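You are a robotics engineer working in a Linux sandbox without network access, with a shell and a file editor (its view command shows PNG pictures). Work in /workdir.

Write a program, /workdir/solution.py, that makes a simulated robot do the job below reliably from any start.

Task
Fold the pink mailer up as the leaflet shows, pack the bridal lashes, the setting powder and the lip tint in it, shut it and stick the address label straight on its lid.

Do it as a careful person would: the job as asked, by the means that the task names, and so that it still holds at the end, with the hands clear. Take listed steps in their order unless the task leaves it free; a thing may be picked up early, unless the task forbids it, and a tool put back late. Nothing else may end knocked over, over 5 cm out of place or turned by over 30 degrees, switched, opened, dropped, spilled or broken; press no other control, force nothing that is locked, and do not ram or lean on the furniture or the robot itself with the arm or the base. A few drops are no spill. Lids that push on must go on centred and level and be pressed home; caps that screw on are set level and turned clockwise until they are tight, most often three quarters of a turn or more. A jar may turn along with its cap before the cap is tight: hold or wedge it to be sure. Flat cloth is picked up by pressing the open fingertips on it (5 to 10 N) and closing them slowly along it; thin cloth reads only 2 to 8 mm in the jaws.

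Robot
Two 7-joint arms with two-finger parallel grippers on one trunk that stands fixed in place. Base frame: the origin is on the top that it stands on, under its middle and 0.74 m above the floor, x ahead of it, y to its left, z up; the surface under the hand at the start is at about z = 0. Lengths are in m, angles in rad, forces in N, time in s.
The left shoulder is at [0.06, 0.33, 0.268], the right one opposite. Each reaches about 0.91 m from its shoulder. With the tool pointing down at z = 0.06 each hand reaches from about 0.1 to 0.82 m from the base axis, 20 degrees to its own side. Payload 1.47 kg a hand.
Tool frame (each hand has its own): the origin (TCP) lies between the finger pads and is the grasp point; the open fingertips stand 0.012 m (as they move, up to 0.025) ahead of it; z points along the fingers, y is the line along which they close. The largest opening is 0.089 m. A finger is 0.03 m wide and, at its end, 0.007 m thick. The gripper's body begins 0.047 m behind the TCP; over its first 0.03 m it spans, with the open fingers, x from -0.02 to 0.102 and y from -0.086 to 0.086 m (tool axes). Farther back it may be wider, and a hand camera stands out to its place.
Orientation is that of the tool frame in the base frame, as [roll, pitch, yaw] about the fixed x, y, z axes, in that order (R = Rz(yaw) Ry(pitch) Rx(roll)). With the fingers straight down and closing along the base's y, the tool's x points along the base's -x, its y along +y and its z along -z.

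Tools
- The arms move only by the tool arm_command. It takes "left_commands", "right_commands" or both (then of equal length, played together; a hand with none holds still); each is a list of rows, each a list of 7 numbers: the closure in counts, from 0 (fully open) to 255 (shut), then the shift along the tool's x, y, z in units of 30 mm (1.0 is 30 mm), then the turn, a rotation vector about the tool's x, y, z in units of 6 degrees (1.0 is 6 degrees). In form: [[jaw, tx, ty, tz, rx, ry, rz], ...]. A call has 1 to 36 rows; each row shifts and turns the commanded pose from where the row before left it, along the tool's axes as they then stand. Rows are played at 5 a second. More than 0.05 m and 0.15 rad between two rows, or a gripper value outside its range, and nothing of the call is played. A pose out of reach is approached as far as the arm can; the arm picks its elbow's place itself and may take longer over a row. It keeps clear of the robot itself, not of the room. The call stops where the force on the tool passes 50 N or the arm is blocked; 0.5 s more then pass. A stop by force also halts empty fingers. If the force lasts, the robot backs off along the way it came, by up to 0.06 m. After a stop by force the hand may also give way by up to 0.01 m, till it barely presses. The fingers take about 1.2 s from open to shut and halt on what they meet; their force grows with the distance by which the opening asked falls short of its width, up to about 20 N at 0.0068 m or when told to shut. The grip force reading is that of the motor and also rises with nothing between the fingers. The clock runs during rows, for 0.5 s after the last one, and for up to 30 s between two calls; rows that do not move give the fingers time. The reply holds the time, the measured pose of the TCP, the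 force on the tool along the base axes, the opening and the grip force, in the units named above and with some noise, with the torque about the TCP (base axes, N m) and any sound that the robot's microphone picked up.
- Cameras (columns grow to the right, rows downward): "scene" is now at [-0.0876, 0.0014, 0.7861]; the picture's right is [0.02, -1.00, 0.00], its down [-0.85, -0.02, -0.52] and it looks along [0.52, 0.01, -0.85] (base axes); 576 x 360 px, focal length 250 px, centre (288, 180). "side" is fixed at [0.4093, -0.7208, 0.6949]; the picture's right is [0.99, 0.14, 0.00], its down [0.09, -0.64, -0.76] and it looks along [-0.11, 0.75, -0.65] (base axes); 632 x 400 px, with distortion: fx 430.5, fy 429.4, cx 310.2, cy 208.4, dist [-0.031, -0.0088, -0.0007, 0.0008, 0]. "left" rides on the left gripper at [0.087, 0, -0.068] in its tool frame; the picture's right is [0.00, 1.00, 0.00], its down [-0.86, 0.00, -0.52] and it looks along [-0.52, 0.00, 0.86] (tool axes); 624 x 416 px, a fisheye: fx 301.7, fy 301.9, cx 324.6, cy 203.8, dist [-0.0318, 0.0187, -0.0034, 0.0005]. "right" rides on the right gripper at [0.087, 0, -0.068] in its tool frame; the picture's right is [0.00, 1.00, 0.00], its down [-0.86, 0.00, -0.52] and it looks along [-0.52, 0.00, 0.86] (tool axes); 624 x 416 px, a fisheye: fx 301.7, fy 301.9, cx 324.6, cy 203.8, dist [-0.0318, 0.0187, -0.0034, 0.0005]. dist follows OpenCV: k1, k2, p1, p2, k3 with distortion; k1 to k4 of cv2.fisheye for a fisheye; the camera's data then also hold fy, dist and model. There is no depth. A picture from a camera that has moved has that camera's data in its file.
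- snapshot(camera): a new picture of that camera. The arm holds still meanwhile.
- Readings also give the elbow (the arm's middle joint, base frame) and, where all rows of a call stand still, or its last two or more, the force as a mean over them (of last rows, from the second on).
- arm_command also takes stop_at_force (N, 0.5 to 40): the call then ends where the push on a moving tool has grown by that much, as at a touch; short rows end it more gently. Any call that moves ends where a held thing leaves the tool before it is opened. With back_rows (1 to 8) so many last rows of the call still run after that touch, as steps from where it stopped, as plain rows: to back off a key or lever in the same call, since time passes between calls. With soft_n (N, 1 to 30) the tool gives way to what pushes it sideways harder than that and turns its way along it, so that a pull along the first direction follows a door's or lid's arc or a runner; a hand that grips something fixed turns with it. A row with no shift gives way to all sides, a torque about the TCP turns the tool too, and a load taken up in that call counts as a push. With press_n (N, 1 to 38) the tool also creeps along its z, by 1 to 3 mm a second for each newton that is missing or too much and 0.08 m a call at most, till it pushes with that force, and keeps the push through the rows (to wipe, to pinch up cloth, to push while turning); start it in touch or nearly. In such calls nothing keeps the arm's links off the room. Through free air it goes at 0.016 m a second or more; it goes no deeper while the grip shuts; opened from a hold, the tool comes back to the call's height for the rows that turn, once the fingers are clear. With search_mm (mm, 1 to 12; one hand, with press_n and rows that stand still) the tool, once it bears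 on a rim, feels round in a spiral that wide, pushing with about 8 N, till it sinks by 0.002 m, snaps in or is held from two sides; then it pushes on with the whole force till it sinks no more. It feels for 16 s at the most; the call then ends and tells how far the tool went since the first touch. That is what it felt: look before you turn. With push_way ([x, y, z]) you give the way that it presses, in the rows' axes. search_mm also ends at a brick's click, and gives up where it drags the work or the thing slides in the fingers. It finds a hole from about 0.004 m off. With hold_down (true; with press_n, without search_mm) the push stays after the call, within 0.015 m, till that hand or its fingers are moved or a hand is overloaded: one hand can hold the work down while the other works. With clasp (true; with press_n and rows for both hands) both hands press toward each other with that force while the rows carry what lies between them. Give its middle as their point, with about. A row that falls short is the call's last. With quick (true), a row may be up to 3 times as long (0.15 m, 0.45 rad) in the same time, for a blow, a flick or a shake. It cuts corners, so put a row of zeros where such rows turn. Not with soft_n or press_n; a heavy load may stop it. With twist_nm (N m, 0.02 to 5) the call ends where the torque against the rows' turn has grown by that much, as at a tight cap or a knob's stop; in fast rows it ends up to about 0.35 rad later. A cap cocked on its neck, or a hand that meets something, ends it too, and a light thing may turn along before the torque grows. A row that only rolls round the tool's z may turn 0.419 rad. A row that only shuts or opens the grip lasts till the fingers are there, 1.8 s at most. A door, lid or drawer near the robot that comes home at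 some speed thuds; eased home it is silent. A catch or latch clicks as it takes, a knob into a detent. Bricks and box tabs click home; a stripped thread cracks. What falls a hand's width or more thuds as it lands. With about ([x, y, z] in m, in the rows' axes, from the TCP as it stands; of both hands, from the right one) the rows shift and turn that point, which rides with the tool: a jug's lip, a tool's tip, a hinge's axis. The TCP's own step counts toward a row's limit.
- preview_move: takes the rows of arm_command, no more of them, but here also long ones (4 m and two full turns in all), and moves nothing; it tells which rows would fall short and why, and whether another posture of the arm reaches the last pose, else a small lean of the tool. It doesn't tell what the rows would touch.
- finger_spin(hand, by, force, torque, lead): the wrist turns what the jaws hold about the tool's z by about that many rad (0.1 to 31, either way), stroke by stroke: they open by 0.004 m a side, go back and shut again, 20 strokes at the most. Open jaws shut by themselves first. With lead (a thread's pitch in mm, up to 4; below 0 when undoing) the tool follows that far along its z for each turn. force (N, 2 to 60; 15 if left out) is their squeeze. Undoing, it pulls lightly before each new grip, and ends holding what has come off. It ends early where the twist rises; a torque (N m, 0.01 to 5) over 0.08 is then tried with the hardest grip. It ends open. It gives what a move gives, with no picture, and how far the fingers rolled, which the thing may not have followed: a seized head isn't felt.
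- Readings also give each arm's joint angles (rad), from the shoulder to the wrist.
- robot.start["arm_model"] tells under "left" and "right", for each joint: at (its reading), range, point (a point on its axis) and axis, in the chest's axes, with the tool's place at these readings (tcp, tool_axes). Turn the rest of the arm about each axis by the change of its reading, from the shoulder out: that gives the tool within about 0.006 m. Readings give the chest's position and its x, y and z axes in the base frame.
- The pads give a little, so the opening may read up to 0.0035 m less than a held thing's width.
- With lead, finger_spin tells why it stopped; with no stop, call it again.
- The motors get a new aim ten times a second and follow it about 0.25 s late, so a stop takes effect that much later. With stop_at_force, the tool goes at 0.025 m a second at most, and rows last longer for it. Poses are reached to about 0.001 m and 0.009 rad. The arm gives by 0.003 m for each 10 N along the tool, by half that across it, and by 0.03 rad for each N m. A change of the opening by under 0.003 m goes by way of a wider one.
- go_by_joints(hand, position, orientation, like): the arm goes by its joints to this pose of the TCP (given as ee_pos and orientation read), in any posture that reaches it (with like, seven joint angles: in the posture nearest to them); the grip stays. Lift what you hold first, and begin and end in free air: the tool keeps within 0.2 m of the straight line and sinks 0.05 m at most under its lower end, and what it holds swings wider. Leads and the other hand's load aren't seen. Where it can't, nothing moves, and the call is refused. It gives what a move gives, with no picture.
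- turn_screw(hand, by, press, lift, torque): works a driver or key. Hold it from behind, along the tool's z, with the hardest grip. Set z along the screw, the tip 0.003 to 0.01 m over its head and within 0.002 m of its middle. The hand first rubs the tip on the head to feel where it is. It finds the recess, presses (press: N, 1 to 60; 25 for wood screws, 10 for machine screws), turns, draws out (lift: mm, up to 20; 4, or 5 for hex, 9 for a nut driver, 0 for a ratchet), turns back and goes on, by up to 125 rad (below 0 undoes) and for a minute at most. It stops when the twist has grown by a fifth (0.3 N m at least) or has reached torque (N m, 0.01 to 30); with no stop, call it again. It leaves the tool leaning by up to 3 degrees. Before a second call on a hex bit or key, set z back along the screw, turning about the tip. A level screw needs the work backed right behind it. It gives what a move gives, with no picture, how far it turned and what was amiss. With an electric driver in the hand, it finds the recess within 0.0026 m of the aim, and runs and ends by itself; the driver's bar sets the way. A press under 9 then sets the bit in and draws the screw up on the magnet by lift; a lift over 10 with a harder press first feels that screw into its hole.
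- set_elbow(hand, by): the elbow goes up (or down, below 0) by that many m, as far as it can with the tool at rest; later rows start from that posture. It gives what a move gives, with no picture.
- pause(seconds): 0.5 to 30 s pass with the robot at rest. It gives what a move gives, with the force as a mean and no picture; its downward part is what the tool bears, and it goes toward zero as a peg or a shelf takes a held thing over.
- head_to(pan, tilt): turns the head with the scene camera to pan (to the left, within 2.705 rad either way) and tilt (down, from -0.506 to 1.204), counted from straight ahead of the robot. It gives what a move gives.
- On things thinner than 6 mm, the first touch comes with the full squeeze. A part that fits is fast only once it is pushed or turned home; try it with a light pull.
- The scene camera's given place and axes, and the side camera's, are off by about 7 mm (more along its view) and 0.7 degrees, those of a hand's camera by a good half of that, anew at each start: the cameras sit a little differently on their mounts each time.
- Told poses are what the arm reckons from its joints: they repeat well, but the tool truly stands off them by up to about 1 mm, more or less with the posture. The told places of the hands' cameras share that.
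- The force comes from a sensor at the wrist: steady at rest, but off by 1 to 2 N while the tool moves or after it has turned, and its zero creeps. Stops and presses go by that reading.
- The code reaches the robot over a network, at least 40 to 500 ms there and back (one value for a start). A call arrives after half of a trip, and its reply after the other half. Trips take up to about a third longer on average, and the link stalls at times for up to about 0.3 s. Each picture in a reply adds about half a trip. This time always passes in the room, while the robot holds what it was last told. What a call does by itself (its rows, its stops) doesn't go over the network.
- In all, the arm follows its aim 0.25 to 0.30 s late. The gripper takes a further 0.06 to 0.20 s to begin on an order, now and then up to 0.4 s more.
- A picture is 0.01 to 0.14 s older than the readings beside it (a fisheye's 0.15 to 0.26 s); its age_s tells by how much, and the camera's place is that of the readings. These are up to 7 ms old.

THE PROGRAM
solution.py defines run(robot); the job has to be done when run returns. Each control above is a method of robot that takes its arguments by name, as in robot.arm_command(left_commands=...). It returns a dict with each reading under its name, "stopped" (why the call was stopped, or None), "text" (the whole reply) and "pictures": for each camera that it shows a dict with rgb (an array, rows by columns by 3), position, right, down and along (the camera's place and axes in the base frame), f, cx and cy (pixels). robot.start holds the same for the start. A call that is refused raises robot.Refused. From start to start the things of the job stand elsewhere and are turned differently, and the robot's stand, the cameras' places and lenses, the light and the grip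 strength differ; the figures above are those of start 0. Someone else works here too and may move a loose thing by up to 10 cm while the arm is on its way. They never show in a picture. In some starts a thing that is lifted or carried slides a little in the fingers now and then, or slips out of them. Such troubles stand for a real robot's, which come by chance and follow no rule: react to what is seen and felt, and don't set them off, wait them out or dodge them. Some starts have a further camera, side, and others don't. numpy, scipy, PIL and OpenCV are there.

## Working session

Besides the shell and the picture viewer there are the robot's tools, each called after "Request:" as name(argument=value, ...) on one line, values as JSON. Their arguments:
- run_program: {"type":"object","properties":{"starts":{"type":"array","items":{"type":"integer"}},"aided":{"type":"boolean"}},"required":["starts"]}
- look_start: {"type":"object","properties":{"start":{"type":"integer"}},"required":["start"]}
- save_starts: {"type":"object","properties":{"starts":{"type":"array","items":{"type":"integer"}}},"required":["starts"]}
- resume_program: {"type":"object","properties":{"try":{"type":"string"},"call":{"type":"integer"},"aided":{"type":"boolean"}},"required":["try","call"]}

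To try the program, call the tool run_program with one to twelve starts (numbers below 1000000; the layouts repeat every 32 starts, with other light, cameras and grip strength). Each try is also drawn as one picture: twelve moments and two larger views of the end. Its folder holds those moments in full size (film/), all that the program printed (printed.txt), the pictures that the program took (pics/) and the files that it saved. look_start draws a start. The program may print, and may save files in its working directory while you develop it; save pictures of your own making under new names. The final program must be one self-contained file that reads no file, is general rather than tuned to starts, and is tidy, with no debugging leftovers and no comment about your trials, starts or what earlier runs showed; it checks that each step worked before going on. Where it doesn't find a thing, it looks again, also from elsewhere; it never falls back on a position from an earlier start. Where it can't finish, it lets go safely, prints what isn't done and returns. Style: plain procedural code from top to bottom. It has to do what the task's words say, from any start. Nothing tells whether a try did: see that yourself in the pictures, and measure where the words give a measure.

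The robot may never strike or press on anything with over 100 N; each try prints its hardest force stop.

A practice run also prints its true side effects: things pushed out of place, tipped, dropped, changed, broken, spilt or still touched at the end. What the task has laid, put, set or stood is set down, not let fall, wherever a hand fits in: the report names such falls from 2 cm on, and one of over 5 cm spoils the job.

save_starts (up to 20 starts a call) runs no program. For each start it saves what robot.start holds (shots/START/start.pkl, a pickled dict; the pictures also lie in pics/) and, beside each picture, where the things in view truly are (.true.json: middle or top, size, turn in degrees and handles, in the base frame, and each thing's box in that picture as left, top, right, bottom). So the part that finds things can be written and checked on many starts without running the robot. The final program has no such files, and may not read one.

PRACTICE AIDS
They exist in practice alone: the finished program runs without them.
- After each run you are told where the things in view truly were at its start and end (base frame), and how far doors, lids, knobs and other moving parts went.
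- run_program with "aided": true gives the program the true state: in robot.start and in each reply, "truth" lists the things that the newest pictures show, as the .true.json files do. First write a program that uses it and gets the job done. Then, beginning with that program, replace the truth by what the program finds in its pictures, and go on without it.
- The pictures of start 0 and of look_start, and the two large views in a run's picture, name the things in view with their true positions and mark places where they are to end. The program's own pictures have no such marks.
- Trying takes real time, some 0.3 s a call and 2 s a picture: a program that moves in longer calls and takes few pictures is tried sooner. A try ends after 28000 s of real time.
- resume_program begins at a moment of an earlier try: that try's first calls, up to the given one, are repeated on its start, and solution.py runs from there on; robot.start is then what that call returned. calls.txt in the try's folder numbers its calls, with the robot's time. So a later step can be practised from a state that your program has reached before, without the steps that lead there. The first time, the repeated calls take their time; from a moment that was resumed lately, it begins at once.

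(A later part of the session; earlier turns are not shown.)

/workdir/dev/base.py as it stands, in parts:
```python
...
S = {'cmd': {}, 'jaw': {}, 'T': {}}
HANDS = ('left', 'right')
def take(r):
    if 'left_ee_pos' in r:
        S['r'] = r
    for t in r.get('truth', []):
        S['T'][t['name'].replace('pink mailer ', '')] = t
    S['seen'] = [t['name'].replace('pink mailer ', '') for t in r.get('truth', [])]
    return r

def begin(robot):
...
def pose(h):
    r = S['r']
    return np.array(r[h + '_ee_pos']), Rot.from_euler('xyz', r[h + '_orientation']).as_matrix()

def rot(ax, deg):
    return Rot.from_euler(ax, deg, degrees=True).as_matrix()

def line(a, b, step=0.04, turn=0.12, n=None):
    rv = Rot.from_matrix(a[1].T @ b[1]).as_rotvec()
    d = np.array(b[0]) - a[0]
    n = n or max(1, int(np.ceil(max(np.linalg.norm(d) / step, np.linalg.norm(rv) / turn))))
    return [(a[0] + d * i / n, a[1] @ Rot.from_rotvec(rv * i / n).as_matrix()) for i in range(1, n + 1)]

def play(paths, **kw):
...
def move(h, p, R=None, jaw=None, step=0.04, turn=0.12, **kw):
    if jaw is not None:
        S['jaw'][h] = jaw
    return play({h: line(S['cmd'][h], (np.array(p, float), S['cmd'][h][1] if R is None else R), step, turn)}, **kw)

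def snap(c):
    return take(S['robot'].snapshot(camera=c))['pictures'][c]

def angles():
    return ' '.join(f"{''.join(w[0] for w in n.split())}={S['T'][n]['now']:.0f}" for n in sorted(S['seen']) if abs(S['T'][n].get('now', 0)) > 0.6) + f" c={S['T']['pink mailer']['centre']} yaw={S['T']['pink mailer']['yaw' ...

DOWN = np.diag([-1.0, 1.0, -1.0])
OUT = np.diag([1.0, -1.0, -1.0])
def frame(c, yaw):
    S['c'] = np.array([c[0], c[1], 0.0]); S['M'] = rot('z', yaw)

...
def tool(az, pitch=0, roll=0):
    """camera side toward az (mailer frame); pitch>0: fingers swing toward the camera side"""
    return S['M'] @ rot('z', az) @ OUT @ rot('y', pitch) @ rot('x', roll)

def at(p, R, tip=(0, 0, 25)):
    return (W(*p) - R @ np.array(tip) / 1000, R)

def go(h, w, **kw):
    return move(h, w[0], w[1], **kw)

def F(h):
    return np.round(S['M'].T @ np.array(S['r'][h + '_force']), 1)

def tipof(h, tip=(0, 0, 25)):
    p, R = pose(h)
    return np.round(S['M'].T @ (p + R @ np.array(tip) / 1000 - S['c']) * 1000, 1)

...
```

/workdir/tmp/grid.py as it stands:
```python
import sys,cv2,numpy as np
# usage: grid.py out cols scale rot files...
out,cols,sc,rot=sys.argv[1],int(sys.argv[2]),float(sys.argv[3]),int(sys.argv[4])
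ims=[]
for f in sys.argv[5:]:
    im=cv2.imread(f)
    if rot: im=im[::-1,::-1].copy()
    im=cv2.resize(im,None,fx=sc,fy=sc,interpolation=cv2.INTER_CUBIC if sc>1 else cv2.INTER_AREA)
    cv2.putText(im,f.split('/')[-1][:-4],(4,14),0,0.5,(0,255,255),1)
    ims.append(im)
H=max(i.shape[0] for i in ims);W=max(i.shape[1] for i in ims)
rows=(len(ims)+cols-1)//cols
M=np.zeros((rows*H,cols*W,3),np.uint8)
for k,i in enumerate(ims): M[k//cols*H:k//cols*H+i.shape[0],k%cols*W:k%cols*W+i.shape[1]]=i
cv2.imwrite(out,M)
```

Request:
resume_program(try="runs/011_start0", call=19, aided=true)

```text
start 0: the program ran to its end; ended at 109 s after 41 calls; force stops 1, the hardest at 51 N; side effects: gift left side is still touched; picture: runs/012_start0/film.png
truly, at the start (base frame, m): pink mailer middle [0.304, 0.05, 0.002], turned 94.0 degrees; bridal lashes middle [0.377, -0.289, 0.013], turned 89.0 degrees; pink mailer inside top [0.3, 0.05, 0.003], turned 94.0 degrees; setting powder middle [0.221, -0.285, 0.013], turned 89.0 degrees; lip tint middle [0.299, -0.287, 0.014], turned 89.0 degrees; address label middle [0.313, 0.386, 0.076], turned 79.0 degrees; pink mailer right front ear middle [0.381, 0.168, 0.002], turned to -0.0 degrees (shut 90.0, open 0.0); pink mailer front wall middle [0.39, 0.056, 0.002], turned to 0.0 degrees (shut 90.0, open 0.0); pink mailer right outer wall middle [0.296, 0.178, 0.002], turned to -0.0 degrees (shut 90.0, open 0.0); order tray middle [0.297, -0.287, 0.006], turned 89.0 degrees; pink mailer right wall top middle [0.294, 0.215, 0.002], turned to -0.0 degrees (shut 90.0, open 0.0); pink mailer left inner wall middle [0.317, -0.152, 0.002], turned to -0.0 degrees (shut 90.0, open 0.0); pink mailer right inner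 wall middle [0.291, 0.252, 0.002], turned to -0.0 degrees (shut 90.0, open 0.0); pink mailer left front ear middle [0.396, -0.057, 0.002], turned to -0.0 degrees (shut 90.0, open 0.0); pink mailer left wall top middle [0.315, -0.116, 0.002], turned to -0.0 degrees (shut 90.0, open 0.0); pink mailer right back ear middle [0.213, 0.157, 0.002], turned to 0.0 degrees (shut 90.0, open 0.0)
truly, at the end (base frame, m): pink mailer middle [0.295, 0.05, 0.002], turned 92.0 degrees; bridal lashes middle [0.377, -0.289, 0.013], turned 89.0 degrees; pink mailer inside top [0.291, 0.05, 0.003], turned 92.0 degrees; setting powder middle [0.221, -0.285, 0.013], turned 89.0 degrees; lip tint middle [0.299, -0.287, 0.014], turned 89.0 degrees; address label middle [0.313, 0.386, 0.076], turned 79.0 degrees; pink mailer left outer wall middle [0.298, -0.078, 0.002], turned to -0.0 degrees (shut 90.0, open 0.0); pink mailer left wall top middle [0.299, -0.116, 0.002], turned to 0.6 degrees (shut 90.0, open 0.0); pink mailer left inner wall middle [0.3, -0.153, 0.002], turned to 0.0 degrees (shut 90.0, open 0.0); pink mailer left front ear middle [0.363, -0.061, 0.031], turned to 0.0 degrees (shut 90.0, open 0.0); pink mailer left back ear middle [0.213, -0.065, 0.002], turned to 0.1 degrees (shut 90.0, open 0.0); pink mailer back wall middle [0.208, 0.047, 0.002], turned to 0.0 degrees (shut 90.0, open 0.0); pink mailer right back ear middle [0.207, 0.16, 0.002], turned to 0.1 degrees (shut 90.0, open 0.0); pink mailer right outer wall middle [0.291, 0.178, 0.002], turned to 0.1 degrees (shut 90.0, open 0.0); pink mailer front wall middle [0.361, 0.052, 0.032], turned to 64.7 degrees (shut 90.0, open 0.0); pink mailer right front ear middle [0.357, 0.164, 0.031], turned to 0.0 degrees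 (shut 90.0, open 0.0)
truly, parts that move: pink mailer right front ear turns from 90 (shut) to 0 (open) degrees: -0 at the start, -0 to -0 on the way, 0 at the end; pink mailer front wall turns from 90 (shut) to 0 (open) degrees: 0 at the start, 0 to 128.7 on the way, 64.7 at the end; pink mailer right outer wall turns from 90 (shut) to 0 (open) degrees: -0 at the start, -0 to 0.5 on the way, 0.1 at the end; pink mailer right wall top turns from 90 (shut) to 0 (open) degrees: -0 at the start, -0.1 to -0 on the way, -0.1 at the end; pink mailer left inner wall turns from 90 (shut) to 0 (open) degrees: -0 at the start, -0 to -0 on the way, 0 at the end; pink mailer right inner wall turns from 90 (shut) to 0 (open) degrees: -0 at the start, -0 to -0 on the way, -0 at the end; pink mailer left front ear turns from 90 (shut) to 0 (open) degrees: -0 at the start, -0 to -0 on the way, 0 at the end; pink mailer left wall top turns from 90 (shut) to 0 (open) degrees: -0 at the start, -0 to 0.6 on the way, 0.6 at the end
0.301, 0.049, 0.002] yaw=93.0 tilt=0
-53 [-40.9 -55.6  46.7] [-0.8 -4.1  1.5] [10.1  4.5 45.1] fw=86 c=[0.3, 0.049, 0.002] yaw=93.0 tilt=0
-60 [-40.7 -59.7  45.7] [-0.4 -2.5 -0.2] [10.   4.6 45.2] fw=81 c=[0.3, 0.049, 0.002] yaw=93.0 tilt=0
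-70 [-40.  -69.3  44.6] [ 0.  -1.1 -1.3] [10.3  4.6 45.4] fw=69 c=[0.3, 0.049, 0.002] yaw=93.0 tilt=0
-85 [-40.5 -84.4  45.3] [-0.3 -0.3 -0.4] [10.   4.4 45.1] fw=55 c=[0.3, 0.049, 0.002] yaw=93.0 tilt=0
-53 [-40.1 -55.2  46.5] [ 0.3 -4.   0.8] [ 9.9  4.5 45. ] fw=87 c=[0.3, 0.049, 0.002] yaw=93.0 tilt=0
-53 [-40.4 -54.1  45.8] [ 0.6 -2.5 -0.4] [ 9.9  4.7 45. ] fw=88 c=[0.3, 0.048, 0.002] yaw=93.0 tilt=0
-30 [-40.  -31.5  45.8] [-0.2 -3.2  0.2] [ 9.6  4.5 44.7] fw=116 c=[0.3, 0.048, 0.002] yaw=93.0 tilt=0
-70 [-40.5 -69.7  44.9] [-0.2  0.2  0.3] [ 9.4  4.7 44.7] fw=68 c=[0.3, 0.048, 0.002] yaw=93.0 tilt=0
-20 [-39.6 -21.5  42.4] [-0.1 -2.9  0.8] [ 9.2  4.7 44.6] fw=129 c=[0.3, 0.048, 0.002] yaw=93.0 tilt=0
-70 [-40.1 -69.5  44.9] [ 0.3  0.5 -0.4] [ 9.4  4.9 44.9] fw=68 c=[0.3, 0.048, 0.002] yaw=93.0 tilt=0
10s [-40.2 -69.6  45. ] [ 0.   0.7 -0.2] [ 8.7  4.8 44.5] fw=68 c=[0.3, 0.048, 0.002] yaw=93.0 tilt=0
   ! stopped in row 4 (left hand): the force on the tool passed its limit at 51 N (the readings are from after the stop); the commanded pose is now the measured one
on card [-138.6   22.     2.7] [-3.   3.6 11.8] [ 1.8  3.4 -0.6] fw=65 c=[0.294, 0.049, 0.002] yaw=92.0 tilt=0
-135 [-133.9   20.6    3. ] [-4.7  0.9 11.4] [ 2.2  3.5 -0.6] fw=65 c=[0.294, 0.05, 0.002] yaw=92.0 tilt=0
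-125 [-124.3   20.9    3. ] [-4.9  0.6 11.3] [ 2.4  3.6 -0.6] fw=65 c=[0.294, 0.05, 0.002] yaw=92.0 tilt=0
-115 [-113.9   20.6    2.9] [-5.8 -0.5 13. ] [ 2.5  3.7 -0.5] fw=65 c=[0.294, 0.05, 0.002] yaw=92.0 tilt=0
-125 [-118.5   20.1    3. ] [4.4 0.3 8.5] [ 2.6  3.6 -0.4] fw=65 c=[0.294, 0.05, 0.002] yaw=92.0 tilt=0
-140 [-134.3   20.     2.9] [4.  0.1 7.2] [ 2.6  3.6 -0.4] fw=65 c=[0.294, 0.05, 0.002] yaw=92.0 tilt=0
-135 [-133.1   20.     2.9] [-4.4 -0.6 10.5] [ 2.8  3.2 -4.4] fw=65 c=[0.294, 0.051, 0.002] yaw=92.0 tilt=0
-125 [-123.4   20.6    2.9] [-3.8 -0.4 10.9] [ 2.9  3.3 -4.5] fw=65 c=[0.293, 0.06, 0.002] yaw=92.0 tilt=0
-115 [-113.7   20.8    2.9] [-4.1  0.6 10.6] [ 2.8  3.4 -4.2] fw=65 c=[0.292, 0.07, 0.002] yaw=92.0 tilt=0
-125 [-119.6   20.6    3.1] [ 3.5 -0.2  7.1] [ 2.8  3.3 -4.5] fw=65 c=[0.293, 0.064, 0.002] yaw=92.0 tilt=0
-140 [-134.4   20.6    2.7] [3.5 0.5 7.7] [ 3.   3.2 -4.5] fw=65 c=[0.294, 0.05, 0.002] yaw=92.0 tilt=0
```

```bash
cd /workdir; head -11 runs/012_start0/printed.txt | cut -c1-100; python3 tmp/grid.py tmp/a.png 2 1 0 $(ls runs/012_start0/pics/*.png | tail -n 2)
```

```text
-118 [ -40.5 -119.1    4.4] [-0.4 -1.6  1.6] [11.4  4.7 45.8] fw=5 c=[0.301, 0.049, 0.002] yaw=93.0 
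-115 [ -40.8 -115.6    4.3] [-0.5 -2.7  0.4] [11.4  4.7 45.6] fw=8 c=[0.301, 0.049, 0.002] yaw=93.0 
-112 [ -40.8 -112.9    7.9] [-0.4 -3.2 -1. ] [11.2  4.5 45.6] fw=13 c=[0.301, 0.049, 0.002] yaw=93.0
-108 [ -41.1 -109.8   12.6] [-0.9 -4.  -1. ] [11.2  4.5 45.7] fw=18 c=[0.301, 0.049, 0.002] yaw=93.0
-100 [ -41.1 -101.8   20.1] [-0.4 -5.4 -1.1] [11.1  4.6 45.7] fw=29 c=[0.301, 0.049, 0.002] yaw=93.0
-90 [-41.  -91.2  29.6] [-1.1 -3.9 -1.4] [10.6  4.6 45.3] fw=41 c=[0.301, 0.049, 0.002] yaw=93.0 til
-100 [-39.9 -99.5  19.5] [-0.4 -0.4 -1.5] [10.4  4.6 44.9] fw=30 c=[0.301, 0.049, 0.002] yaw=93.0 ti
-115 [ -40.3 -114.7   10.3] [-0.1  0.6 -0.1] [ 9.9  4.5 44.7] fw=17 c=[0.301, 0.049, 0.002] yaw=93.0
-85 [-40.5 -86.5  40.5] [-0.1 -3.9 -1.5] [10.5  4.8 45.4] fw=50 c=[0.301, 0.049, 0.002] yaw=93.0 til
-53 [-40.9 -55.6  46.7] [-0.8 -4.1  1.5] [10.1  4.5 45.1] fw=86 c=[0.3, 0.049, 0.002] yaw=93.0 tilt=
-60 [-40.7 -59.7  45.7] [-0.4 -2.5 -0.2] [10.   4.6 45.2] fw=81 c=[0.3, 0.049, 0.002] yaw=93.0 tilt=
```

View /workdir/tmp/a.png

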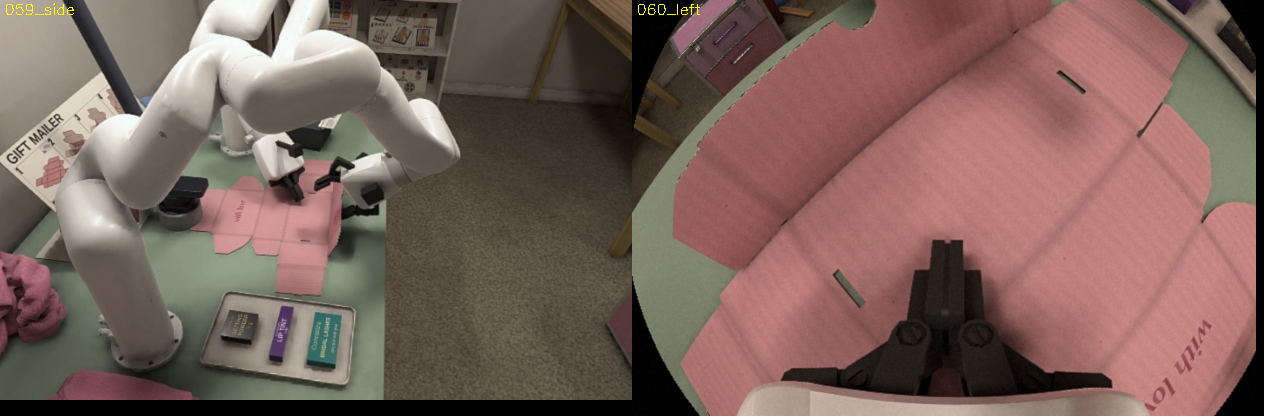

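```bash
cd /workdir && cat >> dev/base.py <<'E'

def resync(dz=0.015):
    play({h: line(S['cmd'][h], (S['cmd'][h][0] + [0, 0, dz], S['cmd'][h][1]), n=2) for h in HANDS})
    take(S['robot'].pause(seconds=0.5))
    for h in HANDS:
        S['cmd'][h] = pose(h)
E
cat > dev/e1.py <<'E'
def run(robot):
    begin(robot); resync()
    frame([0.3005, 0.049], 93.2)
    RL = tool(-135, 45)
    go('left', at((70, 42, 10), RL, (-16, 0, 25)))
    go('left', at((70, 42, -5), RL, (-16, 0, 25)), step=0.004)
    def rp(t):
        print(t, tipof('right', T), F('right') - f0, F('left')[2], angles().split('c=')[0])
    RR = tool(-90, 0)
    T = (-16, 0, 25)
    X = -40
    go('right', at((X, -135, 50), RR, T))
    f0 = F('right')
    go('right', at((X, -125, 0.5), RR, T), step=0.01)
    def pt(a):
        a = np.radians(a)
        if a < np.pi / 2:
            return (X, -51.5 - 68.8 * np.cos(a) - 1.5 * np.sin(a) + 2, max(0.5, 1.5 + 68.8 * np.sin(a) - 1.5 * np.cos(a) - min(10, 6 + 5 * a)))
        return (X, -51.5 - 58.8 * np.cos(a) - 1.5 * np.sin(a) + 2, 1.5 + 58.8 * np.sin(a) - 1.5 * np.cos(a))
    def arc(a, b):
        play({'right': [at(pt(t), RR, T) for t in np.linspace(a, b, int(abs(b - a) / 6) + 3)]}); rp(b)
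    arc(5, 15); arc(15, 30); arc(30, 60); arc(60, 15); arc(15, 90); arc(90, 25); arc(25, 90); arc(90, 25); arc(25, 90)
    take(robot.pause(seconds=10)); rp('10s')
    arc(90, 25)
    take(robot.pause(seconds=5)); rp('5s')
    arc(25, 140); arc(140, 50); arc(50, 160); arc(160, 170); arc(170, 176); arc(176, 180); arc(180, 60)
    take(robot.pause(seconds=10)); rp('10s')
    snap('side'); snap('left')
E
cat dev/base.py dev/e1.py > solution.py
```

```text
(no output)
```

Request:
resume_program(try="runs/011_start0", call=19, aided=true)

```text
start 0: the program ran to its end; ended at 122 s after 28 calls; force stops 1, the hardest at 50 N; side effects: gift is still touched; picture: runs/013_start0/film.png
truly, at the start (base frame, m): pink mailer middle [0.304, 0.05, 0.002], turned 94.0 degrees; bridal lashes middle [0.377, -0.289, 0.013], turned 89.0 degrees; pink mailer inside top [0.3, 0.05, 0.003], turned 94.0 degrees; setting powder middle [0.221, -0.285, 0.013], turned 89.0 degrees; lip tint middle [0.299, -0.287, 0.014], turned 89.0 degrees; address label middle [0.313, 0.386, 0.076], turned 79.0 degrees; pink mailer right front ear middle [0.381, 0.168, 0.002], turned to -0.0 degrees (shut 90.0, open 0.0); pink mailer front wall middle [0.39, 0.056, 0.002], turned to 0.0 degrees (shut 90.0, open 0.0); pink mailer right outer wall middle [0.296, 0.178, 0.002], turned to -0.0 degrees (shut 90.0, open 0.0); order tray middle [0.297, -0.287, 0.006], turned 89.0 degrees; pink mailer right wall top middle [0.294, 0.215, 0.002], turned to -0.0 degrees (shut 90.0, open 0.0); pink mailer left inner wall middle [0.317, -0.152, 0.002], turned to -0.0 degrees (shut 90.0, open 0.0); pink mailer right inner wall middle [0.291, 0.252, 0.002], turned to -0.0 degrees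 (shut 90.0, open 0.0); pink mailer left front ear middle [0.396, -0.057, 0.002], turned to -0.0 degrees (shut 90.0, open 0.0); pink mailer left wall top middle [0.315, -0.116, 0.002], turned to -0.0 degrees (shut 90.0, open 0.0); pink mailer right back ear middle [0.213, 0.157, 0.002], turned to 0.0 degrees (shut 90.0, open 0.0)
truly, at the end (base frame, m): pink mailer middle [0.289, 0.044, 0.002], turned 86.0 degrees; bridal lashes middle [0.377, -0.289, 0.013], turned 89.0 degrees; pink mailer inside top [0.285, 0.044, 0.003], turned 86.0 degrees; setting powder middle [0.221, -0.285, 0.013], turned 89.0 degrees; lip tint middle [0.299, -0.287, 0.014], turned 89.0 degrees; pink mailer right back ear middle [0.213, 0.162, 0.002], turned to 0.1 degrees (shut 90.0, open 0.0); pink mailer front wall middle [0.373, 0.037, 0.008], turned to 11.2 degrees (shut 90.0, open 0.0); pink mailer right outer wall middle [0.298, 0.171, 0.002], turned to 0.4 degrees (shut 90.0, open 0.0); pink mailer back wall middle [0.203, 0.05, 0.002], turned to 0.0 degrees (shut 90.0, open 0.0); pink mailer right wall top middle [0.301, 0.209, 0.002], turned to -0.1 degrees (shut 90.0, open 0.0); pink mailer left front ear middle [0.364, -0.075, 0.008], turned to -0.0 degrees (shut 90.0, open 0.0); pink mailer right lid wing middle [0.127, 0.163, 0.002], turned to 0.1 degrees (shut 90.0, open 0.0); pink mailer right front ear middle [0.381, 0.15, 0.008], turned to 0.0 degrees (shut 90.0, open 0.0); pink mailer right inner wall middle [0.304, 0.246, 0.002], turned to -0.0 degrees (shut 90.0, open 0.0); pink mailer lid middle [0.119, 0.056, 0.002], turned to -0.0 degrees (shut 90.0, open 0.0); pink mailer left outer wall middle [0.279, -0.084, 0.002], turned to 0.1 degrees (shut 90.0, open 0.0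)
truly, parts that move: pink mailer right front ear turns from 90 (shut) to 0 (open) degrees: -0 at the start, -0 to -0 on the way, 0 at the end; pink mailer front wall turns from 90 (shut) to 0 (open) degrees: 0 at the start, 0 to 32 on the way, 11.2 at the end; pink mailer right outer wall turns from 90 (shut) to 0 (open) degrees: -0 at the start, -0 to 1.2 on the way, 0.4 at the end; pink mailer right wall top turns from 90 (shut) to 0 (open) degrees: -0 at the start, -0.1 to -0 on the way, -0.1 at the end; pink mailer left inner wall turns from 90 (shut) to 0 (open) degrees: -0 at the start, -0 to -0 on the way, -0 at the end; pink mailer right inner wall turns from 90 (shut) to 0 (open) degrees: -0 at the start, -0 to -0 on the way, -0 at the end; pink mailer left front ear turns from 90 (shut) to 0 (open) degrees: -0 at the start, -0 to -0 on the way, -0 at the end; pink mailer left wall top turns from 90 (shut) to 0 (open) degrees: -0 at the start, -0.1 to -0 on the way, -0.1 at the end
   ! left hand out of reach, approached as far as the arm can: row 4 (row 4: the arm would meet the robot's body; short by 0.004 m and 0.0 rad)
15 [ -40.6 -117.    10.2] [-0.7 -1.5 -0.8] -0.2 bw=1 fw=8 
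30 [ -41.  -111.3   26.4] [-1.7 -3.3 -1.2] 3.8 bw=4 fw=12 
60 [-43.2 -89.4  51. ] [-4.9 -7.2  0.8] 6.7 bw=6 fw=32 row=1 
   ! stopped in row 6 (left hand): the force on the tool passed its limit at 50 N (the readings are from after the stop); the commanded pose is now the measured one
15 [-39.7 -95.9  40.6] [-0.9 -0.5 -0.2] -1.8 fw=11 
90 [-40.4 -52.   60.4] [-0.1 -0.3 -0.2] -3.8 fw=11 
25 [ -40.3 -113.9   21. ] [-0.1 -0.5 -0.3] -3.8 fw=11 
90 [-40.  -51.8  59.9] [-0.2 -0.2 -0.3] -3.8 fw=11 
25 [ -40.  -113.2   21.2] [-0.1 -0.1 -0.2] -3.8 fw=11 
90 [-40.2 -51.6  60. ] [-0.2 -0.3 -0.4] -3.8 fw=11 
10s [-40.  -51.8  60.1] [-0.5 -0.4 -0.1] -3.7 fw=11 
25 [ -40.2 -113.5   21.3] [-0.1 -0.2  0.1] -3.9 fw=11 
5s [ -40.2 -113.4   21.5] [-0.1 -0.3  0. ] -3.8 fw=11 
140 [-40.   -5.7  40.5] [-0.2 -0.4 -0.1] -3.6 fw=11 
50 [-40.1 -94.9  43. ] [-0.2 -0.4  0.2] -3.8 fw=11 
160 [-40.    4.3  22.5] [-0.5 -0.2  0. ] -3.8 fw=11 
170 [-40.4   7.4  13.5] [-0.8 -0.7  0.1] -3.7 fw=11 
176 [-40.2   7.8   7.1] [-0.5 -0.1  0.4] -3.8 fw=11 
180 [-39.9   8.4   3.3] [-0.6 -0.1  1.5] -3.8 fw=11 
60 [-40.  -86.2  49.5] [-0.9 -0.4  0.1] -3.9 fw=11 
10s [-40.  -85.9  49.6] [-0.8 -0.7  0.2] -3.9 fw=11
```

```bash
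cd /workdir && python3 - <<'E'
s=open('dev/e1.py').read()
s=s.replace("RL = tool(-135, 45)","RL = S['M'] @ rot('y', 15) @ S['M'].T @ tool(90, -8)\n    go('left', at((70, 42, 50), RL))").replace("(70, 42, 10), RL, (-16, 0, 25)","(60, 50, 10), RL, (16, 0, 25)").replace("(70, 42, -5), RL, (-16, 0, 25)","(60, 50, -5), RL, (16, 0, 25)").replace("tool(90, -8)","tool(90, -15)").replace("X = -40","X = -70").replace("RR = tool(-90, 0)","RR = tool(-90, -10)")
s=s.replace("""    go('right', at((X, -125, 0.5), RR, T), step=0.01)
""","""    RR = tool(0, 0, 40); T = (0, 44.4, 12.5); X = -40
    go('right', at((X, -135, 50), RR, T), jaw=0)
    go('right', at((X, -128, 3.5), RR, T), step=0.01)
    for y, z in ((-115, 4), (-108, 12), (-100, 20), (-85, 35), (-100, 20), (-125, 8), (-135, 50)):
        go('right', at((X, y, z), RR, T), step=0.005)
    rp('first')
    RR = tool(-90, 0); T = (-16, 0, 25); X = -70
    go('right', at((X, -135, 50), RR, T), jaw=255)
    go('right', at((X, -125, 5), RR, T), step=0.01)
""").replace("arc(5, 15); arc(15, 30);","arc(15, 30);").replace("min(10, 6 + 5 * a)","18").replace("58.8","52")
open('dev/e1.py','w').write(s)
E
cat dev/base.py dev/e1.py > solution.py
```

```text
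(no output)
```

Request:
resume_program(try="runs/011_start0", call=19, aided=true)

```text
start 0: the program ran to its end; ended at 146 s after 38 calls; force stops 0; side effects: gift is still touched; picture: runs/014_start0/film.png
truly, at the start (base frame, m): pink mailer middle [0.304, 0.05, 0.002], turned 94.0 degrees; bridal lashes middle [0.377, -0.289, 0.013], turned 89.0 degrees; pink mailer inside top [0.3, 0.05, 0.003], turned 94.0 degrees; setting powder middle [0.221, -0.285, 0.013], turned 89.0 degrees; lip tint middle [0.299, -0.287, 0.014], turned 89.0 degrees; address label middle [0.313, 0.386, 0.076], turned 79.0 degrees; pink mailer right front ear middle [0.381, 0.168, 0.002], turned to -0.0 degrees (shut 90.0, open 0.0); pink mailer front wall middle [0.39, 0.056, 0.002], turned to 0.0 degrees (shut 90.0, open 0.0); pink mailer right outer wall middle [0.296, 0.178, 0.002], turned to -0.0 degrees (shut 90.0, open 0.0); order tray middle [0.297, -0.287, 0.006], turned 89.0 degrees; pink mailer right wall top middle [0.294, 0.215, 0.002], turned to -0.0 degrees (shut 90.0, open 0.0); pink mailer left inner wall middle [0.317, -0.152, 0.002], turned to -0.0 degrees (shut 90.0, open 0.0); pink mailer right inner wall middle [0.291, 0.252, 0.002], turned to -0.0 degrees (shut 90.0, open 0.0); pink mailer left front ear middle [0.396, -0.057, 0.002], turned to -0.0 degrees (shut 90.0, open 0.0); pink mailer left wall top middle [0.315, -0.116, 0.002], turned to -0.0 degrees (shut 90.0, open 0.0); pink mailer right back ear middle [0.213, 0.157, 0.002], turned to 0.0 degrees (shut 90.0, open 0.0)
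truly, at the end (base frame, m): pink mailer middle [0.294, 0.039, 0.002], turned 86.0 degrees; bridal lashes middle [0.377, -0.289, 0.013], turned 89.0 degrees; pink mailer inside top [0.29, 0.039, 0.003], turned 86.0 degrees; setting powder middle [0.221, -0.285, 0.013], turned 89.0 degrees; lip tint middle [0.299, -0.287, 0.014], turned 89.0 degrees; address label middle [0.313, 0.386, 0.076], turned 79.0 degrees; pink mailer right back ear middle [0.218, 0.158, 0.002], turned to 0.9 degrees (shut 90.0, open 0.0); pink mailer right outer wall middle [0.303, 0.167, 0.002], turned to 0.2 degrees (shut 90.0, open 0.0); pink mailer front wall middle [0.345, 0.035, 0.036], turned to 90.8 degrees (shut 90.0, open 0.0); pink mailer left front ear middle [0.351, -0.073, 0.035], turned to -39.2 degrees (shut 90.0, open 0.0); pink mailer back wall middle [0.208, 0.045, 0.002], turned to 0.2 degrees (shut 90.0, open 0.0); pink mailer right wall top middle [0.306, 0.204, 0.002], turned to -0.1 degrees (shut 90.0, open 0.0); pink mailer right front ear middle [0.367, 0.141, 0.035], turned to -39.2 degrees (shut 90.0, open 0.0); pink mailer right lid wing middle [0.133, 0.159, 0.002], turned to 0.1 degrees (shut 90.0, open 0.0); pink mailer right inner wall middle [0.309, 0.241, 0.002], turned to -0.0 degrees (shut 90.0, open 0.0); pink mailer lid middle [0.124, 0.052, 0.002], turned to -0.2 degrees (shut 90.0, open 0.0)
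truly, parts that move: pink mailer right front ear turns from 90 (shut) to 0 (open) degrees: -0 at the start, -77.4 to -0 on the way, -39.2 at the end; pink mailer front wall turns from 90 (shut) to 0 (open) degrees: 0 at the start, 0 to 161.3 on the way, 90.8 at the end; pink mailer right outer wall turns from 90 (shut) to 0 (open) degrees: -0 at the start, -0 to 2.8 on the way, 0.2 at the end; pink mailer right wall top turns from 90 (shut) to 0 (open) degrees: -0 at the start, -0.1 to -0 on the way, -0.1 at the end; pink mailer left inner wall turns from 90 (shut) to 0 (open) degrees: -0 at the start, -0 to -0 on the way, -0 at the end; pink mailer right inner wall turns from 90 (shut) to 0 (open) degrees: -0 at the start, -0 to -0 on the way, -0 at the end; pink mailer left front ear turns from 90 (shut) to 0 (open) degrees: -0 at the start, -77.4 to -0 on the way, -39.2 at the end; pink mailer left wall top turns from 90 (shut) to 0 (open) degrees: -0 at the start, -0.1 to -0 on the way, -0.1 at the end
first [ -40.1 -135.2   49.5] [ 1.7  2.4 -0.2] 32.7 fw=8 rbe=1 row=1 
30 [ -72.9 -115.    16.6] [-3.6 -8.   0.3] 32.5 bw=2 fw=15 rbe=1 row=1 
60 [-71.8 -89.8  42.6] [-2.7 -6.5  1.8] 33.0 bw=1 fw=44 rbe=1 row=1 
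15 [ -69.3 -116.6    0.3] [-0.1  0.   0.2] 33.1 fw=19 rbe=1 row=1 
90 [-70.7 -53.1  52.8] [-0.7 -3.   0.6] 33.3 bw=1 fw=77 low=1 rbe=1 
25 [ -69.8 -113.    10.1] [-0.1  0.3  0.4] 33.0 fw=37 rbe=1 
90 [-69.5 -52.8  53.2] [-0.3 -2.9  1.2] 32.6 fw=78 rbe=1 
25 [ -70.1 -112.6   10.3] [-0.1 -0.1  0.2] 32.3 fw=40 rbe=1 
90 [-69.4 -52.2  53.1] [-0.1 -2.8  1.1] 31.9 fw=78 rbe=1 
10s [-70.2 -52.2  52.8] [-1.1 -2.7  1.2] 31.7 fw=78 rbe=1 
25 [ -69.9 -113.1   10.5] [ 0.  -0.2  0. ] 31.6 fw=45 rbe=1 
5s [ -69.9 -113.    10.8] [-0.1 -0.2  0.1] 31.2 fw=45 rbe=1 
140 [-69.1 -11.7  37.3] [ 0.8 -2.8  3.1] 30.9 fw=126 rbe=1 
50 [-70.4 -96.1  34.6] [-0.3 -0.2  0.5] 30.5 fw=64 rbe=1 
160 [-68.3  -6.   27.1] [-3.5 -4.  16.2] 30.2 fw=142 lfe=-12 rbe=1 rfe=-12 
170 [-67.4  -4.4  22.5] [-5.  -3.8 24.4] 30.3 fw=148 lfe=-30 rbe=1 rfe=-30 
176 [-67.   -0.7  15.3] [-2.9 -1.3 22. ] 30.1 fw=160 lfe=-74 rbe=1 rfe=-74 
180 [-67.   -0.5  14.6] [-5.5  0.6 30.2] 30.0 fw=161 lfe=-77 rbe=1 rfe=-77 
60 [-69.6 -85.3  41. ] [-0.2 -0.3  0.4] 30.4 fw=91 lfe=-39 rbe=1 rfe=-39 
10s [-69.8 -85.   41. ] [-0.2 -0.1  0.1] 30.2 fw=91 lfe=-39 rbe=1 rfe=-39
```

```bash
cd /workdir
cat > dev/e1.py <<'E'
import re
def prev(h, poses):
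    rows = []; p0, R0 = S['cmd'][h]
    for p, R in poses:
        rows.append([float(S['jaw'][h])] + (R0.T @ (p - p0) / 0.03).tolist() + (np.degrees(Rot.from_matrix(R0.T @ R).as_rotvec()) / 6).tolist())
        p0, R0 = p, R
    return S['robot'].preview_move(**{h + '_commands': rows})
def run(robot):
    begin(robot)
    S['jaw'] = {'left': 0, 'right': 0}
    move('left', [0.35, 0.4, 0.3])
    move('right', [0.35, -0.1, 0.25], rot('z', -100) @ DOWN)
    move('right', [0.35, -0.1, 0.25], rot('z', 45) @ OUT)
    sh = np.array([0.06, -0.33, 0.02]); u = np.array([0.707, 0.707, 0])
    first = True
    for az in (45, -60, 150):
        for lean in (-45, -30, -15, 0, 15, 30, 45):
            R = Rot.from_rotvec(np.radians(lean) * np.array([-0.707, 0.707, 0])).as_matrix() @ rot('z', az) @ OUT
            rho = np.arange(0.5, 0.08, -0.012)
            r = prev('right', [(sh + u * x, R) for x in rho])
            if first: print(r); first = False
            m = re.search(r'rows? (\d+)', r['text'])
            print(az, lean, rho[int(m.group(1)) - 1].round(3) if m else None, r['text'][:260])
    for y in (-0.1, -0.05, 0, 0.05, 0.1, 0.15, 0.2, 0.3):
        for az in (0, 170):
            xs = np.arange(0.35, -0.1, -0.0125)
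            r = prev('right', [(np.array([x, y, 0.02]), rot('z', az) @ OUT) for x in xs])
            m = re.search(r'rows? (\d+)', r['text'])
            print('y', y, az, xs[int(m.group(1)) - 1].round(3) if m else None, r['text'][:260])
E
cat dev/base.py dev/e1.py > solution.py
```

```text
(no output)
```

Request:
run_program(starts=[0], aided=true)

```text
start 0: the program ran to its end; ended at 16 s after 40 calls; force stops 0; side effects: none; picture: runs/015_start0/film.png
truly, at the start (base frame, m): pink mailer middle [0.304, 0.05, 0.002], turned 94.0 degrees; bridal lashes middle [0.377, -0.289, 0.013], turned 89.0 degrees; pink mailer inside top [0.3, 0.05, 0.003], turned 94.0 degrees; setting powder middle [0.221, -0.285, 0.013], turned 89.0 degrees; lip tint middle [0.299, -0.287, 0.014], turned 89.0 degrees; address label middle [0.313, 0.386, 0.076], turned 79.0 degrees; pink mailer right front ear middle [0.381, 0.168, 0.002], turned to -0.0 degrees (shut 90.0, open 0.0); pink mailer front wall middle [0.39, 0.056, 0.002], turned to 0.0 degrees (shut 90.0, open 0.0); pink mailer right outer wall middle [0.296, 0.178, 0.002], turned to -0.0 degrees (shut 90.0, open 0.0); order tray middle [0.297, -0.287, 0.006], turned 89.0 degrees; pink mailer right wall top middle [0.294, 0.215, 0.002], turned to -0.0 degrees (shut 90.0, open 0.0); pink mailer left inner wall middle [0.317, -0.152, 0.002], turned to -0.0 degrees (shut 90.0, open 0.0); pink mailer right inner wall middle [0.291, 0.252, 0.002], turned to -0.0 degrees (shut 90.0, open 0.0); pink mailer left front ear middle [0.396, -0.057, 0.002], turned to -0.0 degrees (shut 90.0, open 0.0); pink mailer left wall top middle [0.315, -0.116, 0.002], turned to -0.0 degrees (shut 90.0,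 open 0.0); pink mailer right back ear middle [0.213, 0.157, 0.002], turned to 0.0 degrees (shut 90.0, open 0.0)
truly, at the end (base frame, m): pink mailer middle [0.304, 0.05, 0.002], turned 94.0 degrees; bridal lashes middle [0.377, -0.289, 0.013], turned 89.0 degrees; pink mailer inside top [0.3, 0.05, 0.003], turned 94.0 degrees; setting powder middle [0.221, -0.285, 0.013], turned 89.0 degrees; lip tint middle [0.299, -0.287, 0.014], turned 89.0 degrees; address label middle [0.313, 0.386, 0.076], turned 79.0 degrees; pink mailer left wall top middle [0.315, -0.116, 0.002], turned to -0.0 degrees (shut 90.0, open 0.0); pink mailer left outer wall middle [0.313, -0.078, 0.002], turned to -0.0 degrees (shut 90.0, open 0.0); pink mailer left inner wall middle [0.317, -0.152, 0.002], turned to -0.0 degrees (shut 90.0, open 0.0); pink mailer left front ear middle [0.396, -0.057, 0.002], turned to -0.0 degrees (shut 90.0, open 0.0); pink mailer left back ear middle [0.227, -0.068, 0.002], turned to 0.0 degrees (shut 90.0, open 0.0); label feeder middle [0.253, 0.397, 0.038], turned 79.0 degrees; pink mailer front wall middle [0.39, 0.056, 0.002], turned to 0.0 degrees (shut 90.0, open 0.0); order tray middle [0.297, -0.287, 0.006], turned 89.0 degrees; pink mailer back wall middle [0.218, 0.044, 0.002], turned to -0.0 degrees (shut 90.0, open 0.0); pink mailer left lid wing middle [0.142, -0.068, 0.002], turned to 0.0 degrees (shut 90.0, open 0.0)
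truly, parts that move: pink mailer right front ear turns from 90 (shut) to 0 (open) degrees: -0 at the start, -0 to -0 on the way, -0 at the end; pink mailer front wall turns from 90 (shut) to 0 (open) degrees: 0 at the start, 0 to 0 on the way, 0 at the end; pink mailer right outer wall turns from 90 (shut) to 0 (open) degrees: -0 at the start, -0 to -0 on the way, -0 at the end; pink mailer right wall top turns from 90 (shut) to 0 (open) degrees: -0 at the start, -0 to -0 on the way, -0 at the end; pink mailer left inner wall turns from 90 (shut) to 0 (open) degrees: -0 at the start, -0 to -0 on the way, -0 at the end; pink mailer right inner wall turns from 90 (shut) to 0 (open) degrees: -0 at the start, -0 to -0 on the way, -0 at the end; pink mailer left front ear turns from 90 (shut) to 0 (open) degrees: -0 at the start, -0 to -0 on the way, -0 at the end; pink mailer left wall top turns from 90 (shut) to 0 (open) degrees: -0 at the start, -0 to -0 on the way, -0 at the end
w 23: the arm would meet the robot's body; short by 0.004 m and 0.0 rad; no clear posture reaches the last pose from here; it does with the tool turned by [0.367, -0.367
y 0 170 0.125 right hand would fall short: row 19, 20, 21, 22, 23, 24, 25, 26, 27, 28, 29, 30, 31, 32, 33, 34, 35, 36 (row 19: the arm would meet the robot's body; short by 0.009 m and 0.0 rad; no clear posture reaches the last pose from here; it does with the tool turned b
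y 0.05 0 0.062 right hand would fall short: row 24, 25, 26, 27, 28, 29, 30, 31, 32, 33, 34, 35, 36 (row 24: the arm would meet the robot's body; short by 0.009 m and 0.0 rad; no clear posture reaches the last pose from here; it does with the tool turned by [0.0, -0.262, 0.0]
y 0.05 170 0.075 right hand would fall short: row 23, 24, 25, 26, 27, 28, 29, 30, 31, 32, 33, 34, 35, 36 (row 23: the arm would meet the robot's body; short by 0.005 m and 0.0 rad; another posture of the arm reaches the last pose)
y 0.1 0 0.037 right hand would fall short: row 26, 27, 28, 29, 30, 31, 32, 33, 34, 35, 36 (row 26: the arm would meet the robot's body; short by 0.012 m and 0.0 rad; another posture of the arm reaches the last pose)
y 0.1 170 0.05 right hand would fall short: row 25, 26, 27, 28, 29, 30, 31, 32, 33, 34, 35, 36 (row 25: the arm would meet the robot's body; short by 0.008 m and 0.0 rad; another posture of the arm reaches the last pose)
y 0.15 0 None every row is in reach
y 0.15 170 None every row is in reach
y 0.2 0 0.125 right hand would fall short: row 19, 20, 21, 22, 23, 24, 25, 26, 27, 28, 29, 30, 31, 32, 33, 34, 35, 36 (row 19: the arm would meet the robot's body; short by 0.01 m and 0.0 rad; another posture of the arm reaches the last pose)
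y 0.2 170 0.112 right hand would fall short: row 20, 21, 22, 23, 24, 25, 26, 27, 28, 29, 30, 31, 32, 33, 34, 35, 36 (row 20: the arm would meet the robot's body; short by 0.006 m and 0.0 rad; another posture of the arm reaches the last pose)
y 0.3 0 0.175 right hand would fall short: row 15, 16, 17, 18, 19, 20, 21, 22, 23, 24, 25, 26, 27, 28, 29, 30, 31, 32, 33, 34, 35, 36 (row 15: the arm would meet the robot's body; short by 0.013 m and 0.0 rad; no clear posture reaches the last pose from here; it does with t
y 0.3 170 0.237 right hand would fall short: row 10, 11, 12, 13, 14, 15, 16, 17, 18, 19, 20, 21, 22, 23, 24, 25, 26, 27, 28, 29, 30, 31, 32, 33, 34, 35, 36 (row 10: the arm would meet the robot's body; short by 0.005 m and 0.0 rad; no clear posture reaches the last pose from
```

```bash
cd /workdir; head -1 runs/015_start0/printed.txt; tail -n +2 runs/015_start0/printed.txt | sed -E 's/ (nothing|right|preview)[^(]*\(/ (/' | cut -c1-90
```

```text
{'stopped': None, 'text': "right hand would fall short: row 19, 20, 21, 22, 23, 24, 25, 26, 27, 28, 29, 30, 31, 32, 33, 34, 35 (row 19: the arm would meet the robot's body; short by 0.003 m and 0.0 rad; no clear posture reaches the last pose from here)", 'right hand would fall short': "row 19, 20, 21, 22, 23, 24, 25, 26, 27, 28, 29, 30, 31, 32, 33, 34, 35 (row 19: the arm would meet the robot's body; short by 0.003 m and 0.0 rad; no clear posture reaches the last pose from here)", 'truth': [{'name': 'pink mailer', 'centre': [0.304, 0.05, 0.002], 'size': [0.186, 0.103, 0.003], 'yaw': 94.0, 'tilt': 0, 'foot_top_z': [0.0, 0.003]}, {'name': 'bridal lashes', 'centre': [0.377, -0.289, 0.013], 'size': [0.1, 0.05, 0.017], 'yaw': 89.0, 'tilt': 0, 'foot_top_z': [0.004, 0.021]}, {'name': 'pink mailer inside', 'top': [0.3, 0.05, 0.003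], 'size': [0.142, 0.076], 'yaw': 94.0}, {'name': 'setting powder', 'centre': [0.221, -0.285, 0.013], 'size': [0.056, 0.056, 0.017], 'yaw': 89.0, 'tilt': 0, 'foot_top_z': [0.004, 0.021]}, {'name': 'lip tint', 'centre': [0.299, -0.287, 0.014], 'size': [0.105, 0.024, 0.019], 'yaw': 89.0, 'tilt': 0, 'foot_top_z': [0.004, 0.023]}, {'name': 'address label', 'centre': [0.313, 0.386, 0.076], 'size': [0.089, 0.044, 0.0], 'yaw': 79.0, 'tilt': 0, 'foot_top_z': [0.075, 0.076]}, {'name': 'pink mailer left wall top', 'centre': [0.315, -0.116, 0.002], 'moves': 'turns', 'axis': [-1.0, -0.06, 0.0], 'pivot': [0.315, -0.112, 0.002], 'now': -0.0, 'shut_open': [90.0, 0.0]}, {'name': 'pink mailer left outer wall', 'centre': [0.313, -0.078, 0.002], 'moves': 'turns', 'axis': [-1.0, -0.06, 0.0], 'pivot': [0.31, -0.043, 0.002], 'now': -0.0, 'shut_open': [90.0, 0.0]}, {'name': 'pink mailer left inner wall', 'centre': [0.317, -0.152, 0.002], 'handles': [[0.319, -0.179, 0.002]], 'moves': 'turns', 'axis': [-1.0, -0.06, 0.0], 'pivot': [0.315, -0.119, 0.002], 'now': -0.0, 'shut_open': [90.0, 0.0]}, {'name': 'pink mailer left front ear', 'centre': [0.396, -0.057, 0.002], 'handles': [[0.393, -0.074, 0.002]], 'moves': 'turns', 'axis': [-1.0, -0.06, 0.0], 'pivot': [0.397, -0.034, 0.002], 'now': -0.0, 'shut_open': [90.0, 0.0]}, {'name': 'pink mailer left back ear', 'centre': [0.227, -0.068, 0.002], 'handles': [[0.232, -0.084, 0.002]], 'moves': 'turns', 'axis': [-1.0, -0.06, 0.0], 'pivot': [0.224, -0.045, 0.002], 'now': 0.0, 'shut_open': [90.0, 0.0]}, {'name': 'label feeder', 'centre': [0.253, 0.397, 0.038], 'size': [0.12, 0.118, 0.075], 'yaw': 79.0, 'tilt': 0, 'foot_top_z': [0.0, 0.075]}, {'name': 'pink mailer front wall', 'centre': [0.39, 0.056, 0.002], 'moves': 'turns', 'axis': [0.06, -1.0, 0.0], 'pivot':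 [0.356, 0.053, 0.002], 'now': 0.0, 'shut_open': [90.0, 0.0]}, {'name': 'order tray', 'centre': [0.297, -0.287, 0.006], 'size': [0.16, 0.26, 0.011], 'yaw': 89.0, 'tilt': 0, 'foot_top_z': [0.0, 0.011]}, {'name': 'pink mailer back wall', 'centre': [0.218, 0.044, 0.002], 'moves': 'turns', 'axis': [-0.06, 1.0, 0.0], 'pivot': [0.253, 0.047, 0.002], 'now': -0.0, 'shut_open': [90.0, 0.0]}, {'name': 'pink mailer left lid wing', 'centre': [0.142, -0.068, 0.002], 'handles': [[0.134, -0.095, 0.002]], 'moves': 'turns', 'axis': [-1.0, -0.06, 0.0], 'pivot': [0.141, -0.043, 0.002], 'now': 0.0, 'shut_open': [90.0, 0.0]}], 'pictures': {}}
45 -45 0.284 (row 19: the arm would meet the robot's body; short by 0.003 m and 0.0 rad; n
45 -30 0.236 (row 23: the arm would meet the robot's body; short by 0.005 m and 0.0 rad; n
45 -15 0.176 (row 28: the arm would meet the robot's body; short by 0.007 m and 0.0 rad; n
45 0 0.176 (row 28: the arm would meet the robot's body; short by 0.005 m and 0.0 rad; no 
45 15 0.104 (row 34: joint 4 at its end (1 is at the shoulder); short by 0.012 m and 0.0 r
45 30 None every row is in reach
45 45 None every row is in reach
-60 -45 0.272 (row 20: the arm would meet the robot's body; short by 0.011 m and 0.0 rad; 
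-60 -30 0.236 (row 23: joint 4, 7 at its end (1 is at the shoulder); short by 0.01 m and 0
-60 -15 0.188 (row 27: joint 4, 7 at its end (1 is at the shoulder); short by 0.012 m and 
-60 0 0.176 (row 28: the arm would meet the robot's body; short by 0.011 m and 0.0 rad; no
-60 15 0.128 (row 32: joint 4 at its end (1 is at the shoulder); short by 0.01 m and 0.0 r
-60 30 0.128 (row 32: the arm would meet the robot's body; short by 0.004 m and 0.0 rad; n
-60 45 0.116 (row 33: the arm would meet the robot's body; short by 0.011 m and 0.0 rad; n
150 -45 0.272 (row 20: the arm would meet the robot's body; short by 0.012 m and 0.0 rad; 
150 -30 0.236 (row 23: the arm would meet the robot's body; short by 0.003 m and 0.0 rad; 
150 -15 0.176 (row 28: the arm would meet the robot's body; short by 0.007 m and 0.0 rad; 
150 0 0.176 (row 28: the arm would meet the robot's body; short by 0.005 m and 0.0 rad; no
150 15 0.14 (row 31: the arm would meet the robot's body; short by 0.003 m and 0.0 rad; no
150 30 0.128 (row 32: the arm would meet the robot's body; short by 0.004 m and 0.0 rad; n
150 45 0.116 (row 33: the arm would meet the robot's body; short by 0.011 m and 0.0 rad; n
y -0.1 0 0.037 (row 26: the arm would meet the robot's body; short by 0.01 m and 0.0 rad; 
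y -0.1 170 0.025 (row 27: the arm would meet the robot's body; short by 0.012 m and 0.0 ra
y -0.05 0 0.062 (row 24: the arm would meet the robot's body; short by 0.009 m and 0.0 rad
y -0.05 170 0.112 (row 20: the arm would meet the robot's body; short by 0.013 m and 0.0 r
y 0 0 0.075 (row 23: the arm would meet the robot's body; short by 0.004 m and 0.0 rad; no
y 0 170 0.125 (row 19: the arm would meet the robot's body; short by 0.009 m and 0.0 rad; 
y 0.05 0 0.062 (row 24: the arm would meet the robot's body; short by 0.009 m and 0.0 rad;
y 0.05 170 0.075 (row 23: the arm would meet the robot's body; short by 0.005 m and 0.0 ra
y 0.1 0 0.037 (row 26: the arm would meet the robot's body; short by 0.012 m and 0.0 rad; 
y 0.1 170 0.05 (row 25: the arm would meet the robot's body; short by 0.008 m and 0.0 rad;
y 0.15 0 None every row is in reach
y 0.15 170 None every row is in reach
y 0.2 0 0.125 (row 19: the arm would meet the robot's body; short by 0.01 m and 0.0 rad; a
y 0.2 170 0.112 (row 20: the arm would meet the robot's body; short by 0.006 m and 0.0 rad
y 0.3 0 0.175 (row 15: the arm would meet the robot's body; short by 0.013 m and 0.0 rad; 
y 0.3 170 0.237 (row 10: the arm would meet the robot's body; short by 0.005 m and 0.0 rad
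```

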